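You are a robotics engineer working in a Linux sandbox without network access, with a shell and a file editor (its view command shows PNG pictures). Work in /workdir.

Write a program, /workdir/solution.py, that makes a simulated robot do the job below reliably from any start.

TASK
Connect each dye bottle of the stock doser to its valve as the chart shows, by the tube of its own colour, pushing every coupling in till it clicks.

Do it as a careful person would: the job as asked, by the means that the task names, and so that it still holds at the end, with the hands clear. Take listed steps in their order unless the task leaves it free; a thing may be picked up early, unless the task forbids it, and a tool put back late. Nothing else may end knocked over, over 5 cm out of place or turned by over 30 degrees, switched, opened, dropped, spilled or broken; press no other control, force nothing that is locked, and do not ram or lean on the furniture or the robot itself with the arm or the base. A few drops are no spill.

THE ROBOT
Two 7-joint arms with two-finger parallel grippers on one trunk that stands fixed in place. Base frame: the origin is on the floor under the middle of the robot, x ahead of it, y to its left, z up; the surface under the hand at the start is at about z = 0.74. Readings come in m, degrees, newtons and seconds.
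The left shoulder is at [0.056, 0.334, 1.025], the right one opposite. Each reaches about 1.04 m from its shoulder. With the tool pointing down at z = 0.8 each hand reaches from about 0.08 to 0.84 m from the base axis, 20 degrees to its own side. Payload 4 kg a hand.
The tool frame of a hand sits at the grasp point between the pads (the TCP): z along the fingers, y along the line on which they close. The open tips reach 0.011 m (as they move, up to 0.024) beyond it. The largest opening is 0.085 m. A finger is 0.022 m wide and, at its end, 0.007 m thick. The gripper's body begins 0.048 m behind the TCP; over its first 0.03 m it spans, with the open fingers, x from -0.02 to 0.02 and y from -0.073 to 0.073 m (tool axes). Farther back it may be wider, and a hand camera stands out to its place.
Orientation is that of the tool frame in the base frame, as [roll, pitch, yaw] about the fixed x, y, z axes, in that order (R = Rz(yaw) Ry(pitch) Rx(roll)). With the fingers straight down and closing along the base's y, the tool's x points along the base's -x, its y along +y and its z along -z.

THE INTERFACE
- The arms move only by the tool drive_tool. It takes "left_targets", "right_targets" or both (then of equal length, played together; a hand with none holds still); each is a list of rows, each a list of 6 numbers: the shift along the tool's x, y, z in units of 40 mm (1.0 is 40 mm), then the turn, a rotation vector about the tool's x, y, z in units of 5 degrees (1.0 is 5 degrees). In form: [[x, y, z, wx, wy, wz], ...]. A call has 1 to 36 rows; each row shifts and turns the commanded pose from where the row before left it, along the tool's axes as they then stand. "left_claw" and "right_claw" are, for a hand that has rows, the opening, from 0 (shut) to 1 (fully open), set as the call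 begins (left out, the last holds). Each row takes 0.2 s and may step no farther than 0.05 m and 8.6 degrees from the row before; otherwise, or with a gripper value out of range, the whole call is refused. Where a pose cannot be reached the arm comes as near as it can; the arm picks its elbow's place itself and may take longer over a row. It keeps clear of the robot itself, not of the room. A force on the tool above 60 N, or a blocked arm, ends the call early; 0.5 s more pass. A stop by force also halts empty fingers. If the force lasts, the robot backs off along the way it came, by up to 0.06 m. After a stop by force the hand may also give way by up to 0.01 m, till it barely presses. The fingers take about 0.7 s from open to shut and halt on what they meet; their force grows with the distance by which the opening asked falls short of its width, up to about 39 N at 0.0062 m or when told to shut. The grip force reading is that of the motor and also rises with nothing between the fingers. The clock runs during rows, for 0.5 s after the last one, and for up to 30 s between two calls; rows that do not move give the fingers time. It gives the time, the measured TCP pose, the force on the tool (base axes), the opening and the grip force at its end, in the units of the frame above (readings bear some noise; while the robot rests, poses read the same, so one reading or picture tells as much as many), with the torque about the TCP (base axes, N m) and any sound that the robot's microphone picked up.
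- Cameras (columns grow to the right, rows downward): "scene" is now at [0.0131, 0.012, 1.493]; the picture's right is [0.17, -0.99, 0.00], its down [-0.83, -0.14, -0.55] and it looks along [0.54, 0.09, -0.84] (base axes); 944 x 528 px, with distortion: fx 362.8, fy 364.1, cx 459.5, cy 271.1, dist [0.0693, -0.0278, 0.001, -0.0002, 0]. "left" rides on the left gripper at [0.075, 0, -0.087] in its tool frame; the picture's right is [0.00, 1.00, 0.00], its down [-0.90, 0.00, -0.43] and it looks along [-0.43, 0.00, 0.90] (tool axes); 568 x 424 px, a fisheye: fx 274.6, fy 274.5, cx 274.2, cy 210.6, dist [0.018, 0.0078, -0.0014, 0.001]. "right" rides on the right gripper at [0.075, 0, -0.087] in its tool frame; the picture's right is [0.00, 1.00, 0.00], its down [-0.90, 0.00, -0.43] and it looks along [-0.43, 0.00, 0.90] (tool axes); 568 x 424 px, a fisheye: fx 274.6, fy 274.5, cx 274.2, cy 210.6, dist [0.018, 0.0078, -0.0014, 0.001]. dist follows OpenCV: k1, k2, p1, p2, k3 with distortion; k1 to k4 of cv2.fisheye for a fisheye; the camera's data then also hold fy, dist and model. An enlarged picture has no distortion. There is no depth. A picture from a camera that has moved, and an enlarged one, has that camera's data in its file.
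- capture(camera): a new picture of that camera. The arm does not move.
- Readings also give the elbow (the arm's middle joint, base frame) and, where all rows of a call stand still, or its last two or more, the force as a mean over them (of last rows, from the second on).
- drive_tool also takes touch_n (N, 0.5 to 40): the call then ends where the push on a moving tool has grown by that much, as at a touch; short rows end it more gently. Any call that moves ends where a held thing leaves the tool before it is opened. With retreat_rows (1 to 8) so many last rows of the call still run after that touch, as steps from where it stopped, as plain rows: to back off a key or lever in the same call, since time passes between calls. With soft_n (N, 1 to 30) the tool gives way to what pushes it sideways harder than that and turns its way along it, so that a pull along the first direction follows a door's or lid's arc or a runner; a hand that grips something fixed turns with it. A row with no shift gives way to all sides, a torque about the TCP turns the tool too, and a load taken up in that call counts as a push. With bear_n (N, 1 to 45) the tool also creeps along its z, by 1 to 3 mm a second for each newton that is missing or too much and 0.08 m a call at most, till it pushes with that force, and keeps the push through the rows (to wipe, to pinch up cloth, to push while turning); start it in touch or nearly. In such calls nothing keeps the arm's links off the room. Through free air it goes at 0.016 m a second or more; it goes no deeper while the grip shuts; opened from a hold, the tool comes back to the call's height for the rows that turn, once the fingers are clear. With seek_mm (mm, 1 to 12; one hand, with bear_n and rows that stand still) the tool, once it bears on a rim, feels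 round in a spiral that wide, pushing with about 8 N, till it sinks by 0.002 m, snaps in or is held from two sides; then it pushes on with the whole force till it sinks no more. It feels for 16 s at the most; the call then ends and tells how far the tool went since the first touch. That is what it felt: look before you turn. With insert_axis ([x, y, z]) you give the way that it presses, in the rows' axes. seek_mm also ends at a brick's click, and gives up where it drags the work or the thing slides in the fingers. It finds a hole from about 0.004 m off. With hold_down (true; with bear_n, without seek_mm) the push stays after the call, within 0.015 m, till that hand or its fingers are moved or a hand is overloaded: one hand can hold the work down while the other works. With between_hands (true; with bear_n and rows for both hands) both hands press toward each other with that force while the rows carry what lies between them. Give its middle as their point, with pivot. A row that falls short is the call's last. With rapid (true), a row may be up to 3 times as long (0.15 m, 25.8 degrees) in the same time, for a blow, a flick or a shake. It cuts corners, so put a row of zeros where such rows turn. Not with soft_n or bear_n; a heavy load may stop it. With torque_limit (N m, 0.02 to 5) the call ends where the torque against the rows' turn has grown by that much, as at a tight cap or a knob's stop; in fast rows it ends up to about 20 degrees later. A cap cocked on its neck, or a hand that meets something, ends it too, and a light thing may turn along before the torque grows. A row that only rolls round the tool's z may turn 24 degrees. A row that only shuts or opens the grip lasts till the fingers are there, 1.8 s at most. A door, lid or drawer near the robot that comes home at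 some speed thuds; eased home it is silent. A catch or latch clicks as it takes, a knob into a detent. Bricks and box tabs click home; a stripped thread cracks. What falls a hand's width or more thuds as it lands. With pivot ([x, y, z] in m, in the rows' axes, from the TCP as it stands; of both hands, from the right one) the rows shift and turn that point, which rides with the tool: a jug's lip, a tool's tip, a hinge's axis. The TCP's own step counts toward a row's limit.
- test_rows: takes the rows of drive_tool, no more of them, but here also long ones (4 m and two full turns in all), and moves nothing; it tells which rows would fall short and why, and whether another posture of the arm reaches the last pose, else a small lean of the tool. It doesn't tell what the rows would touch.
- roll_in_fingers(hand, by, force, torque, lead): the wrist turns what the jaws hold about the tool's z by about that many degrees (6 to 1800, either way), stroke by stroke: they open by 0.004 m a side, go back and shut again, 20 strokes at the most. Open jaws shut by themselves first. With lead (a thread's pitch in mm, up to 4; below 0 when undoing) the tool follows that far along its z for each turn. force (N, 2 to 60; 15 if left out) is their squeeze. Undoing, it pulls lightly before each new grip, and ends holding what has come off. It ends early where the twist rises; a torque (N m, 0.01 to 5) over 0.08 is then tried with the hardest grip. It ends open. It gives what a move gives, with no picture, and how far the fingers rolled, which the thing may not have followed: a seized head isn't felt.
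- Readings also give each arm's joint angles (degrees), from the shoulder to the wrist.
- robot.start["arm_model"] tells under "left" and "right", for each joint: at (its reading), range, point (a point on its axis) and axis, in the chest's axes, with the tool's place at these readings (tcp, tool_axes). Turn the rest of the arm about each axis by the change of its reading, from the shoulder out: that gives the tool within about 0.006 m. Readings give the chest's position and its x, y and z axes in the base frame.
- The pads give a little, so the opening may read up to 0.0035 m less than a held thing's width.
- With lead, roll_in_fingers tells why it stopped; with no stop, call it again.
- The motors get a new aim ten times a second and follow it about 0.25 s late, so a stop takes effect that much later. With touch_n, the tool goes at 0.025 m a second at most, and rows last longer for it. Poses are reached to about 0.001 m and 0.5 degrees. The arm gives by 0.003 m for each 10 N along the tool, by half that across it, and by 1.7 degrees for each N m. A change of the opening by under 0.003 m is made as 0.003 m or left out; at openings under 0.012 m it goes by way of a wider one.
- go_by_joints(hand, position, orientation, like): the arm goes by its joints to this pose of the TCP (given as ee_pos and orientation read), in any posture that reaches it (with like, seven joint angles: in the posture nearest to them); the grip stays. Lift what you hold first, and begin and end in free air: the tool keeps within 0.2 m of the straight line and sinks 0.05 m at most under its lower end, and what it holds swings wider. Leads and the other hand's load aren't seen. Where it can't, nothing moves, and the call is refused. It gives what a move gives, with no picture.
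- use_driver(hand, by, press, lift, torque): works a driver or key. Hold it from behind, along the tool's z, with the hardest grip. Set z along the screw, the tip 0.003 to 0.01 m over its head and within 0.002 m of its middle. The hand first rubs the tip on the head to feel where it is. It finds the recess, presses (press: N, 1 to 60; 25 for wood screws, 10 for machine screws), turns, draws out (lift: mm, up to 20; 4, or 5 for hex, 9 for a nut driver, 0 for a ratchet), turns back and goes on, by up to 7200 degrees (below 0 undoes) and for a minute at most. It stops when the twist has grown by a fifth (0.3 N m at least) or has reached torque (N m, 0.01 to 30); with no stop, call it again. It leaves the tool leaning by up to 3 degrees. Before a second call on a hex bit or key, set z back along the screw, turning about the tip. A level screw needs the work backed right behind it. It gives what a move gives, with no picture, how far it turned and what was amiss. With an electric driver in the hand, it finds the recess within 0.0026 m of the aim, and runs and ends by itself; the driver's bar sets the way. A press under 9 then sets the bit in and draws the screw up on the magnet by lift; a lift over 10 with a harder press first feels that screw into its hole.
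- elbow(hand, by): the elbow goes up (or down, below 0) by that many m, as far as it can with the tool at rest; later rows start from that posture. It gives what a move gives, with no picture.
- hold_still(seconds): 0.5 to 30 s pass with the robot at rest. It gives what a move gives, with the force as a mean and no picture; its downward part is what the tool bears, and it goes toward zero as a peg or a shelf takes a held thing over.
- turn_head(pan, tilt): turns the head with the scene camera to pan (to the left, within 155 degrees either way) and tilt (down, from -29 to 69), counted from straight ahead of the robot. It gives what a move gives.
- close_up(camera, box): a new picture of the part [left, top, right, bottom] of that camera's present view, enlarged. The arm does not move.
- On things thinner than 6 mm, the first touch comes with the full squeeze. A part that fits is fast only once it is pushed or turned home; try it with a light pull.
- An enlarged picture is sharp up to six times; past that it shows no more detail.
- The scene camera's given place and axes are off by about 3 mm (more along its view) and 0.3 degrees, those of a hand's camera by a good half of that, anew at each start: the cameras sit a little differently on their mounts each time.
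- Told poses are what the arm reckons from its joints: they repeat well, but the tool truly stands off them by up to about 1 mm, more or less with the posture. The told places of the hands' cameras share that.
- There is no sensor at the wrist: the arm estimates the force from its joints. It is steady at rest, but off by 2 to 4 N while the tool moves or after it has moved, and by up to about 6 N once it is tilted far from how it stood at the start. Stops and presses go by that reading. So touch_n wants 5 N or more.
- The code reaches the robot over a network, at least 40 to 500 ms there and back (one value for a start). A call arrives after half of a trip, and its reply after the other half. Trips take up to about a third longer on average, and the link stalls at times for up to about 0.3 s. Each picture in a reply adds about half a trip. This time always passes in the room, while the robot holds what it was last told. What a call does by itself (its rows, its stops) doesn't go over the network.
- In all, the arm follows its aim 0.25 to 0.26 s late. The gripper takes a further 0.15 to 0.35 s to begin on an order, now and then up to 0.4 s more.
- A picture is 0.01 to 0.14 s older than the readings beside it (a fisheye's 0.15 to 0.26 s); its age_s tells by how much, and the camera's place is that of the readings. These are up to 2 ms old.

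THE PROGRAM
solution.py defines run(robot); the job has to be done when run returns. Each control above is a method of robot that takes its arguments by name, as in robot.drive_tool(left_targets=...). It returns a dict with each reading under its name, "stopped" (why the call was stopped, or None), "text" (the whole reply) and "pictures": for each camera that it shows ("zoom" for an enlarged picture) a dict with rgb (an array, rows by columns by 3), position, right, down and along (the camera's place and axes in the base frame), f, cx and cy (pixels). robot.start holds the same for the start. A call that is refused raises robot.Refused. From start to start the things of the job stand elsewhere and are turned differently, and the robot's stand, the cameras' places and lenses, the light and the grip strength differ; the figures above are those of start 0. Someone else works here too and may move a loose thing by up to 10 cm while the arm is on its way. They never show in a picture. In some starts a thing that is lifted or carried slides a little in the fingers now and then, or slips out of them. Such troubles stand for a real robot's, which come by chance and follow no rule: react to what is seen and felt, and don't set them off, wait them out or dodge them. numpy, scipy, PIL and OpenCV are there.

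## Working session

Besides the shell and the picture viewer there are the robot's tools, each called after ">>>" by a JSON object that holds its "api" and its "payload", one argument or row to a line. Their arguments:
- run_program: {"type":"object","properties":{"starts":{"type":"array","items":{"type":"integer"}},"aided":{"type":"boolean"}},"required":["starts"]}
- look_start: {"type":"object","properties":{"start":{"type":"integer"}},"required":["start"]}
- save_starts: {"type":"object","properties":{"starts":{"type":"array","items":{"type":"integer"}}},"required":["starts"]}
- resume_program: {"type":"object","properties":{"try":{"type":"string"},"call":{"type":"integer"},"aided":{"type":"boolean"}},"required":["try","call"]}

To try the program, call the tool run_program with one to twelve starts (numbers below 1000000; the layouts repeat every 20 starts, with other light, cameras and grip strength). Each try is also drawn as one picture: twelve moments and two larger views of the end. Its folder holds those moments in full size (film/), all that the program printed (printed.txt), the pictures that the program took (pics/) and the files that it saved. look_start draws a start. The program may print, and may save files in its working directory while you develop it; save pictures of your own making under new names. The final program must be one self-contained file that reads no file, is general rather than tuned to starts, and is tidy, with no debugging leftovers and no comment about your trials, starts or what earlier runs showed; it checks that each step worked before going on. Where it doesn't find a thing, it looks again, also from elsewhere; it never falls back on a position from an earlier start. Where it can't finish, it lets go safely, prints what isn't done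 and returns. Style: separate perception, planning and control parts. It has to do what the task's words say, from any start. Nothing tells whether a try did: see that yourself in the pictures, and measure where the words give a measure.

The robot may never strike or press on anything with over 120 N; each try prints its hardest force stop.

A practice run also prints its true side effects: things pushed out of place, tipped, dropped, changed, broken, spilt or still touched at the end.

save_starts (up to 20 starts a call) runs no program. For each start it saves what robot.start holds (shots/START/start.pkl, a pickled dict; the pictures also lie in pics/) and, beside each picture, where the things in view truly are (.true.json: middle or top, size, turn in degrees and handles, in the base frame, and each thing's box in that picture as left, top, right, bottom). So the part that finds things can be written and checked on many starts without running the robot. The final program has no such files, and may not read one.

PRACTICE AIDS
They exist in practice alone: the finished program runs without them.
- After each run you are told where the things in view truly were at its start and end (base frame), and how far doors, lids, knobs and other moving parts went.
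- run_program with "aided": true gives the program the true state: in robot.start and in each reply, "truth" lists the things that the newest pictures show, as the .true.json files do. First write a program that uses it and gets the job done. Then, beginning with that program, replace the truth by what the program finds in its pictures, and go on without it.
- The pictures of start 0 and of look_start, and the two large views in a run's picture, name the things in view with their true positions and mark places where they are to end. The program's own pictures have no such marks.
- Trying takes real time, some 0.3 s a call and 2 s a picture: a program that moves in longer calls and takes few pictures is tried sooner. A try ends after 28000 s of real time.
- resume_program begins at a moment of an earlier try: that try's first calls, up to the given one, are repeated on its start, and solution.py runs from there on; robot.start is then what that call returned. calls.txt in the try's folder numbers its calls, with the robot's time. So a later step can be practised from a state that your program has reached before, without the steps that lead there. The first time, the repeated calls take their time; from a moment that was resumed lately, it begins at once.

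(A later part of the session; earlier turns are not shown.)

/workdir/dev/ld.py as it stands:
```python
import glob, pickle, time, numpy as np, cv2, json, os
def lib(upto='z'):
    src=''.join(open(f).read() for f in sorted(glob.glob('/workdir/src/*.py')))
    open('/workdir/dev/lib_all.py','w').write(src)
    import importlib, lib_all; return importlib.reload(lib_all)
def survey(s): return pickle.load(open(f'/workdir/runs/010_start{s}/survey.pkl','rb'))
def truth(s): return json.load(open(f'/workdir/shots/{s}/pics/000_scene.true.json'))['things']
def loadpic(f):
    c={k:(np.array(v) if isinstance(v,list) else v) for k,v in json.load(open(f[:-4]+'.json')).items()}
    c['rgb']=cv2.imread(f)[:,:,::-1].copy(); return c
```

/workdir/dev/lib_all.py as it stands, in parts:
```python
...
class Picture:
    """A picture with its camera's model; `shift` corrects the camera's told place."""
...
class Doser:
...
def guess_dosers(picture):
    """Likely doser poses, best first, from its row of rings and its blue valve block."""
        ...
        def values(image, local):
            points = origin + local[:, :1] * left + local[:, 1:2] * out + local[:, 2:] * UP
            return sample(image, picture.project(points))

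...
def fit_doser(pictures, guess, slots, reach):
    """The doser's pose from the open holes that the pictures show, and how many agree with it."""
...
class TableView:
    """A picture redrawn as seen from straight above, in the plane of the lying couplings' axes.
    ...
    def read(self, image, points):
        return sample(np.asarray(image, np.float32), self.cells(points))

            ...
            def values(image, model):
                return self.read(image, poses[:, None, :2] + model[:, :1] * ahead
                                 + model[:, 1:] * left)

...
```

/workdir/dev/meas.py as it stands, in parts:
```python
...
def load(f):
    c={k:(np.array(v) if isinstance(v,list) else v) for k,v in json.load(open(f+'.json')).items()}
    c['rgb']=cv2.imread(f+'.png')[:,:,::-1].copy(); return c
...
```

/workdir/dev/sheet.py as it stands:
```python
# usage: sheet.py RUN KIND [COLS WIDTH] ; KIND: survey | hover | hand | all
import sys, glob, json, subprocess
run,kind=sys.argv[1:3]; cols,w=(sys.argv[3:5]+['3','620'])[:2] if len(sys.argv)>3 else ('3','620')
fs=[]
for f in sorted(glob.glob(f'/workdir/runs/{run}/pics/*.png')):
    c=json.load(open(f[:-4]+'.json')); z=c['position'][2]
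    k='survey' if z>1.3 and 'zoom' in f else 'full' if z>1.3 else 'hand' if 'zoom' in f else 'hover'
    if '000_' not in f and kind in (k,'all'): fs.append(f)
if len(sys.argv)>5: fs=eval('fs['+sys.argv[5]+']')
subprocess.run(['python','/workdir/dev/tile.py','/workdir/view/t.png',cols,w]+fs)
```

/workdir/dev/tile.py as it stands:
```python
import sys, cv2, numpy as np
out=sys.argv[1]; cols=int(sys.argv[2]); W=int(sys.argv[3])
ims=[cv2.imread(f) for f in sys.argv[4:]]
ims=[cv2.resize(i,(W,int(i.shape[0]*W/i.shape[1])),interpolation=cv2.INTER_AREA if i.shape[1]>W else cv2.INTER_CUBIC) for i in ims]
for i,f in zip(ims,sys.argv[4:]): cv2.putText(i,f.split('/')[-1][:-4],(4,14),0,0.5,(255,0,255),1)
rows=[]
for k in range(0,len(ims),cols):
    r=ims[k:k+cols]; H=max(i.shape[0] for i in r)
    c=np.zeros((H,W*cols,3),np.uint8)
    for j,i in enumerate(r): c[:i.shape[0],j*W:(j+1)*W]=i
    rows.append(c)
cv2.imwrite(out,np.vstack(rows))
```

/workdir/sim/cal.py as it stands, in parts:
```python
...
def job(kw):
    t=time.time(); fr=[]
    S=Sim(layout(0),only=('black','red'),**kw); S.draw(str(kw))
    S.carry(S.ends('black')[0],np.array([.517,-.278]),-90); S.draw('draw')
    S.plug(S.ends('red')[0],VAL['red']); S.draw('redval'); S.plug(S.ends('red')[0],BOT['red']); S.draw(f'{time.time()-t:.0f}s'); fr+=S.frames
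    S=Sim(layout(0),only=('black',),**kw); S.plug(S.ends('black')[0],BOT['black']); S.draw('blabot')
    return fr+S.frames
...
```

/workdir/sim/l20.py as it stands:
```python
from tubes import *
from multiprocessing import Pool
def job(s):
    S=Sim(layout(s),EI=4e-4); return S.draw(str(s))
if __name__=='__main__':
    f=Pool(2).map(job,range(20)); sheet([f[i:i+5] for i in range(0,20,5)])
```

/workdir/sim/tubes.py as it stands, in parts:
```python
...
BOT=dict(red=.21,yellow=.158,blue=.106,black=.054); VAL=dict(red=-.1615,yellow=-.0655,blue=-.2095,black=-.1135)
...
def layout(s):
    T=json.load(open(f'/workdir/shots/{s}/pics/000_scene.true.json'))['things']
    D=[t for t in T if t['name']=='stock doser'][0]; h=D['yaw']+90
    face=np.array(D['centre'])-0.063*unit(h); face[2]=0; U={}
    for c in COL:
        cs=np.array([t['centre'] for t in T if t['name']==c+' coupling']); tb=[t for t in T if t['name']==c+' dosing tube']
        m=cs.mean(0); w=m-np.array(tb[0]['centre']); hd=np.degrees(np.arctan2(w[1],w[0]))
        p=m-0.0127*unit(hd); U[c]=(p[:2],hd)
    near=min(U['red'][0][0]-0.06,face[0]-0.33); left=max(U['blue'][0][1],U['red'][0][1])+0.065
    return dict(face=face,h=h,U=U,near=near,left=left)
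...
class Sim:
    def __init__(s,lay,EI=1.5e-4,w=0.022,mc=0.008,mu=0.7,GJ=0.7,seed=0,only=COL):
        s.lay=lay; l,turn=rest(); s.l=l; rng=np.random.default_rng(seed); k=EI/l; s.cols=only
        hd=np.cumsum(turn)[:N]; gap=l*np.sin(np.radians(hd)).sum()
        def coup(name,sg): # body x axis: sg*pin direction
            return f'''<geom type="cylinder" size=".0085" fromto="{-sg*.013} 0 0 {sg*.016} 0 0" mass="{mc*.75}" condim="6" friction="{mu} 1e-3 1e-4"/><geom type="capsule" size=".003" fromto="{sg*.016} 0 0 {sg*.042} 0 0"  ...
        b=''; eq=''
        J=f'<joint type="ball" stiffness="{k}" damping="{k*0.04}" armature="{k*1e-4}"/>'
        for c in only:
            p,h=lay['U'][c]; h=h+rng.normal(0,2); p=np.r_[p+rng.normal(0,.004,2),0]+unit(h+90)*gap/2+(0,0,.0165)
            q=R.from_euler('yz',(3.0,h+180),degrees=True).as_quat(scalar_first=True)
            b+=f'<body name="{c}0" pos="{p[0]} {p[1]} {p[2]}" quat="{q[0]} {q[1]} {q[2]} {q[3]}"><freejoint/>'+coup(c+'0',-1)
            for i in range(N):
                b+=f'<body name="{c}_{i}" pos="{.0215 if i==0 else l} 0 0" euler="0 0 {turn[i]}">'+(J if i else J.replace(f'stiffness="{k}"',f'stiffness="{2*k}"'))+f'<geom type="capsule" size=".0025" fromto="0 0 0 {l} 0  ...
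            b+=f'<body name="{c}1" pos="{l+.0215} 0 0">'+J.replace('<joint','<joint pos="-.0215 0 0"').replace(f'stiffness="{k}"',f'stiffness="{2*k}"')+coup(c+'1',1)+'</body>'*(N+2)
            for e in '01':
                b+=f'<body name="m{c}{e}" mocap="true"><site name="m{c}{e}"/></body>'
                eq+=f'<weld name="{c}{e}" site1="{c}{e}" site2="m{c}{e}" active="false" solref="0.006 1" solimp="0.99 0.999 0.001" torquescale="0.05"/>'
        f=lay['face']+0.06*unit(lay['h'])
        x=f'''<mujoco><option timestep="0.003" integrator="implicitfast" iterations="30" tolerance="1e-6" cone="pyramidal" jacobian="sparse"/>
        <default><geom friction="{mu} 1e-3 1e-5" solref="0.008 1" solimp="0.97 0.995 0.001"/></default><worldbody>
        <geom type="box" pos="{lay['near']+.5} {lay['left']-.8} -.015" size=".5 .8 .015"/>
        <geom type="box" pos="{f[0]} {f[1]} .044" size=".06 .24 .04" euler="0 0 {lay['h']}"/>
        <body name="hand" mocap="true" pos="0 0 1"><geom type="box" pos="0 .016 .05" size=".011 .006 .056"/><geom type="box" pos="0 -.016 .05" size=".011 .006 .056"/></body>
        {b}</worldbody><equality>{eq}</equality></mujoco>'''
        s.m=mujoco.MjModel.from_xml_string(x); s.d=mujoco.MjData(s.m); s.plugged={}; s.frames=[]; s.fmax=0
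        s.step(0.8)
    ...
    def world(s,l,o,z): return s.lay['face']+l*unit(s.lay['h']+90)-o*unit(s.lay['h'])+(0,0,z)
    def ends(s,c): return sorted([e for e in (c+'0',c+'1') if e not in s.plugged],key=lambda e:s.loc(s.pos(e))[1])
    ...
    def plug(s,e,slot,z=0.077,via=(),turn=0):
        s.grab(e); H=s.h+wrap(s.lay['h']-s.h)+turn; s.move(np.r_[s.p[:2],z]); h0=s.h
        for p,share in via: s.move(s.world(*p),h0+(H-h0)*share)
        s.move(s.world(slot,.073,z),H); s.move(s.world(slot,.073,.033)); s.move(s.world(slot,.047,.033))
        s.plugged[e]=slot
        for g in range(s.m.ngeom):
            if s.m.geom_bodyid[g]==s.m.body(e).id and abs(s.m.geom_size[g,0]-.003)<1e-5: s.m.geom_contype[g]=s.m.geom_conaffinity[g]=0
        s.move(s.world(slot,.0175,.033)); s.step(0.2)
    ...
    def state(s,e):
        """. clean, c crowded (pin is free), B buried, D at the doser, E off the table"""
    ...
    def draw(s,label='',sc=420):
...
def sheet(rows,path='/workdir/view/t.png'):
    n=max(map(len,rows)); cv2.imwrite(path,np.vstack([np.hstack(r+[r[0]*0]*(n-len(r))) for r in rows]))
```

View /workdir/view/t.png

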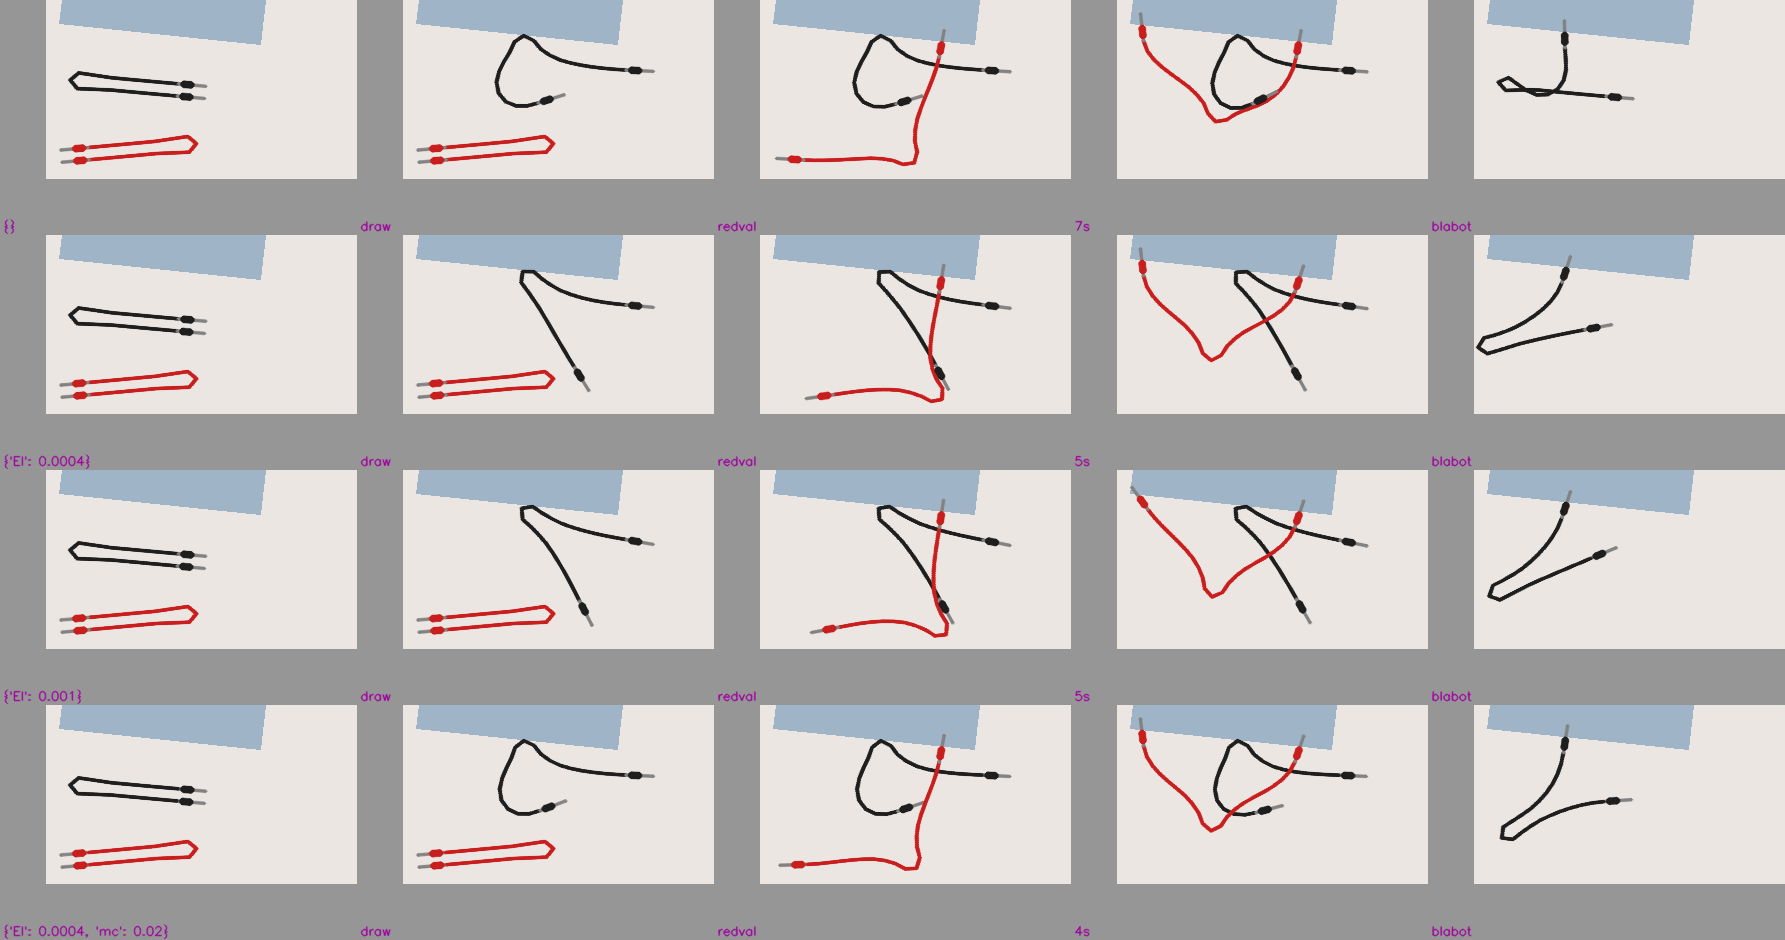

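```bash
cd /workdir/sim && python - <<'E'
import re
s=open('tubes.py').read()
s=s.replace("""    T=json.load(open(f'/workdir/shots/{s}/pics/000_scene.true.json'))['things']
""","""    T=list({(t['name'],tuple(t['centre'])):t for c in ('scene','left','right') for t in json.load(open(f'/workdir/shots/{s}/pics/000_{c}.true.json'))['things']}.values())
""")
s=s.replace("EI=1.5e-4","EI=4.5e-4").replace('torquescale="0.05"','torquescale="0.3"')
open('tubes.py','w').write(s)
E
python - <<'E'
import json
for s in range(20):
    T=list({(t['name'],tuple(t['centre'])):t for c in ('scene','left','right') for t in json.load(open(f'/workdir/shots/{s}/pics/000_{c}.true.json'))['things']}.values())
    print(s,len(T),end='; ')
E
cd /workdir/dev && cat > t_lay.py <<'E'
from ld import *; L=lib(); ims=[]
for s in range(10):
    o=survey(s)
    g=L.guess_dosers(L.Picture(o['scene']))
    d,n=L.fit_doser([L.Picture(o['chart'])],g[0],L.SLOTS,0.012)
    V=L.TableView(L.Picture(o['table']),d.world((0.04,0.17,0)),np.array([0.23,0.3]),0.001,[])
    im=np.uint8(V.rgb[::-1,::-1,::-1]).copy(); cv2.putText(im,str(s),(5,20),0,.7,(255,0,255),2); ims.append(im)
ims+=[ims[0]*0]*2
cv2.imwrite('../view/u.png',np.vstack([np.hstack(ims[3*i:3*i+3]) for i in range(4)]))
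E
python t_lay.py; cd ../sim; time python l20.py 2>&1 | tail -3
```

```text
    raise self._value
IndexError: list index out of range
real	0m8.949s
user	0m15.932s
sys	0m0.122s
```

View /workdir/view/u.png

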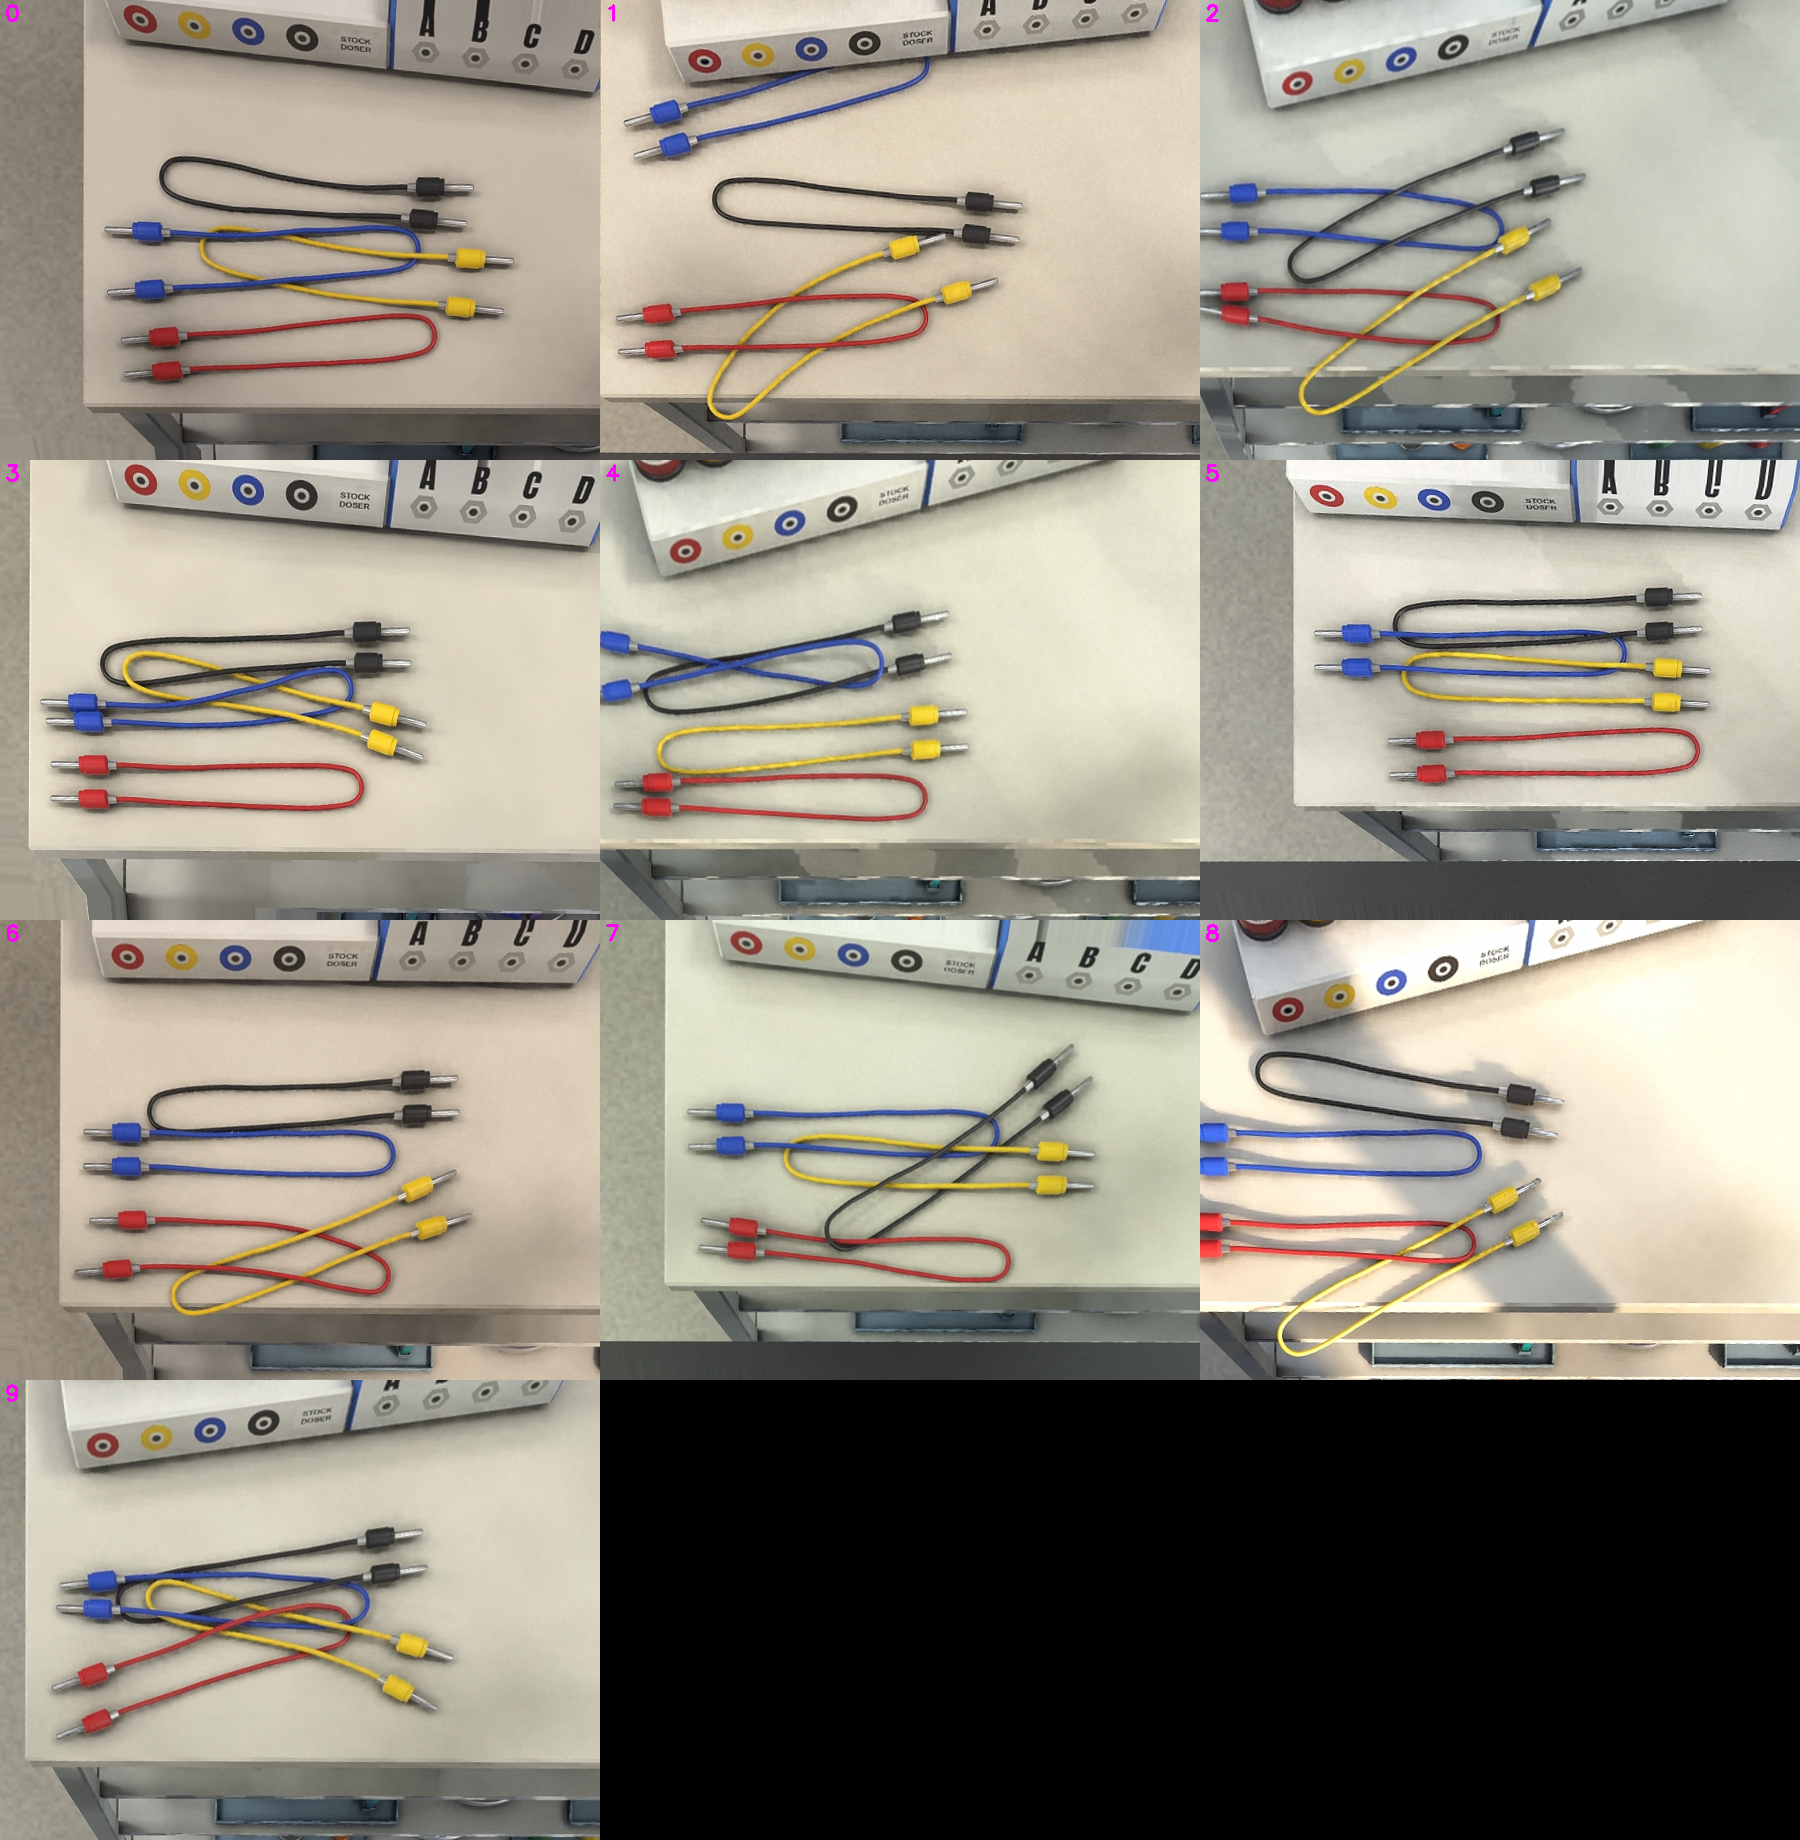

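```bash
cd /workdir/sim && python - <<'E'
import json
for s in range(20):
    T=list({(t['name'],tuple(t['centre'])):t for c in ('scene','left','right') for t in json.load(open(f'/workdir/shots/{s}/pics/000_{c}.true.json'))['things']}.values())
    if len(T)!=13: print(s,[(t['name'],t['centre']) for t in T])
E
cat > strat.py <<'E'
from tubes import *; import time,sys,pickle
from multiprocessing import Pool
C=dict(k='black',y='yellow',b='blue',r='red')
LAY=[s for s in range(20) if s!=16]
def play(a):
    name,s,seed=a; S=Sim(layout(s),seed=seed); out=''; S.draw(f'{s}')
    for w in name.split():
        c=C[w[0]]; E=S.ends(c); e=E[0] if w[1]=='f' else E[-1]
        st=S.state(e); out+=st
        z=float(w[3:])/100 if w[3:] else 0.077
        S.plug(e,(BOT if w[2]=='B' else VAL)[c],z=z); S.draw(w+' '+st)
    return out,S.fmax,S.frames
def run(name,lays=LAY,seed=0,show=None):
    t=time.time(); R=Pool(2).map(play,[(name,s,seed) for s in lays],1)
    allc=''.join(r[0] for r in R)
    print(name,'|',' '.join(r[0]+('!' if r[1]>8 else '') for r in R),'|',{k:allc.count(k) for k in 'cBDE'},f'{time.time()-t:.0f}s',flush=True)
    pickle.dump(R,open('/tmp/'+name.replace(' ','_')+'.pkl','wb'))
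    return R
if __name__=='__main__':
    for n in sys.argv[1:]: run(n)
E
cat > show.py <<'E'
from tubes import *; import sys,pickle
R=pickle.load(open('/tmp/'+sys.argv[1].replace(' ','_')+'.pkl','rb'))
rows=[[cv2.resize(f[:,15:-30],None,fx=.68,fy=.68,interpolation=cv2.INTER_AREA) for f in R[int(i)][2]] for i in sys.argv[2:]]
sheet(rows)
E
timeout 570 python strat.py "kfB knV yfB ynV bfV bnB rfV rnB"
```

```text
16 [('red dosing tube', [0.371, -0.1, 0.743]), ('red coupling', [0.346, 0.057, 0.748]), ('red coupling', [0.38, 0.058, 0.748]), ('yellow dosing tube', [0.423, -0.1, 0.743]), ('yellow coupling', [0.458, -0.254, 0.748]), ('yellow coupling', [0.425, -0.259, 0.748]), ('blue dosing tube', [0.473, -0.087, 0.743]), ('blue coupling', [0.456, 0.071, 0.748]), ('blue coupling', [0.49, 0.071, 0.748]), ('black dosing tube', [0.502, -0.093, 0.744]), ('black coupling', [0.545, -0.249, 0.749]), ('black coupling', [0.522, -0.245, 0.748])]
kfB knV yfB ynV bfV bnB rfV rnB | .B.B.... ..c.D.c.! ..ccD... .cB...c. ccB..cc. ...c..c. .cccccB. ..c..... ..E..... .c.c.B.. cB...BcB .Bccc... .c..cc.. Dc..cBc. .cccc.c. ccccDD.. .cBBc... ..cB..c. .c..c.D. | {'c': 46, 'B': 14, 'D': 6, 'E': 1} 359sWARNING: Nan, Inf or huge value in QACC at DOF 76. The simulation is unstable. Time = 9.0030.
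```

```bash
cd /workdir/sim && python show.py "kfB knV yfB ynV bfV bnB rfV rnB" 0 2 3 4 5 6 7 8 9
```

```text
(no output)
```

View /workdir/view/t.png

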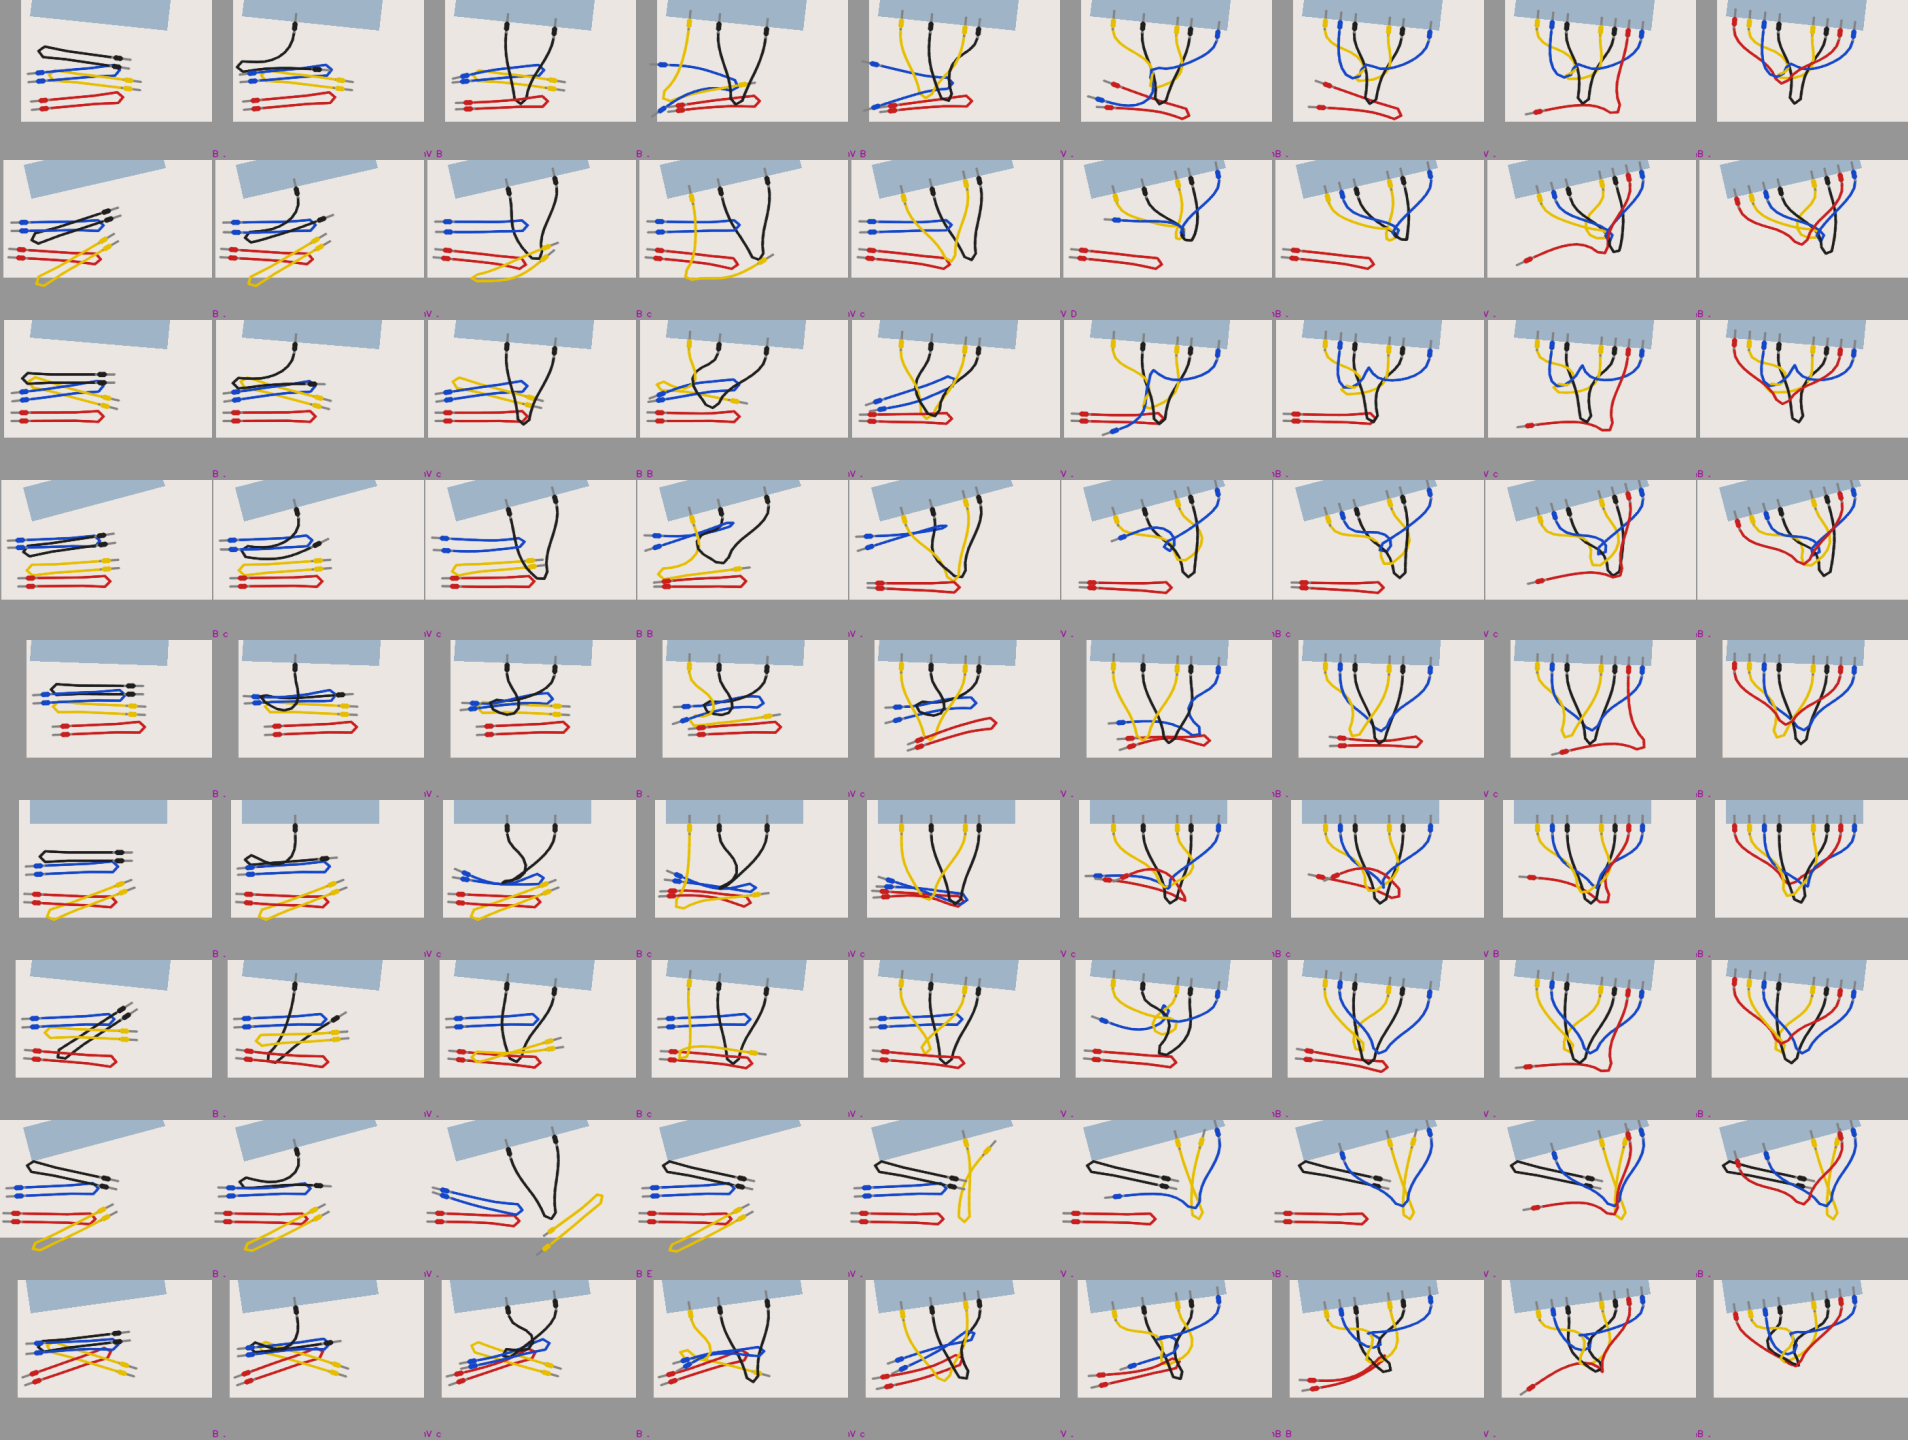

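```bash
cd /workdir && python dev/brief.py '011_*'; python dev/brief.py '012_*'; cd sim; (nohup python strat.py "yfB ynV kfB knV bfV bnB rfV rnB" "bfV bnB kfB knV yfB ynV rfV rnB" "ynV yfB knV kfB bfV bnB rfV rnB" "kfV yfV knB ynB bfV bnB rfV rnB" "kfB yfB knV ynV bfV bnB rfV rnB" "kfB15 knV15 yfB15 ynV15 bfV15 bnB15 rfV15 rnB15" > /tmp/s1.txt 2>&1 &)
```

```text
/workdir/runs/011_start0 no notes
/workdir/runs/011_start3 no notes
/workdir/runs/011_start5 no notes
/workdir/runs/011_start7 no notes
== 012_start0 t=106 ok ok
    Not done: the red tube at its bottle, the red tube at its valve, the yellow tube at its bottle, the yellow tube at its valve, the blue tube at its bottle, the blue tube at its valve.
== 012_start3 t=84 laid ok
    Not done: the red tube at its bottle, the red tube at its valve, the yellow tube at its bottle, the yellow tube at its valve, the blue tube at its bottle, the blue tube at its valve, the black tube at
== 012_start5 t=122 ok ok
    Not done: the red tube at its bottle, the red tube at its valve, the yellow tube at its bottle, the yellow tube at its valve, the black tube at its bottle, the black tube at its valve.
== 012_start6 t=111 ok ok
    Not done: the red tube at its bottle, the red tube at its valve, the yellow tube at its bottle, the yellow tube at its valve, the black tube at its bottle, the black tube at its valve.
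== 012_start7 t=96 ok DOSER([0.579,-0.123,0.812],-96.0) ok
    Not done: the red tube at its bottle, the red tube at its valve, the yellow tube at its bottle, the yellow tube at its valve, the black tube at its bottle, the black tube at its valve.
== 012_start8 t=122 ok ok
    Not done: the red tube at its bottle, the red tube at its valve, the yellow tube at its bottle, the yellow tube at its valve, the blue tube at its bottle, the black tube at its bottle.
```

```bash
cd /workdir && python dev/sheet.py 012_start0 survey 4 480
```

```text
(no output)
```

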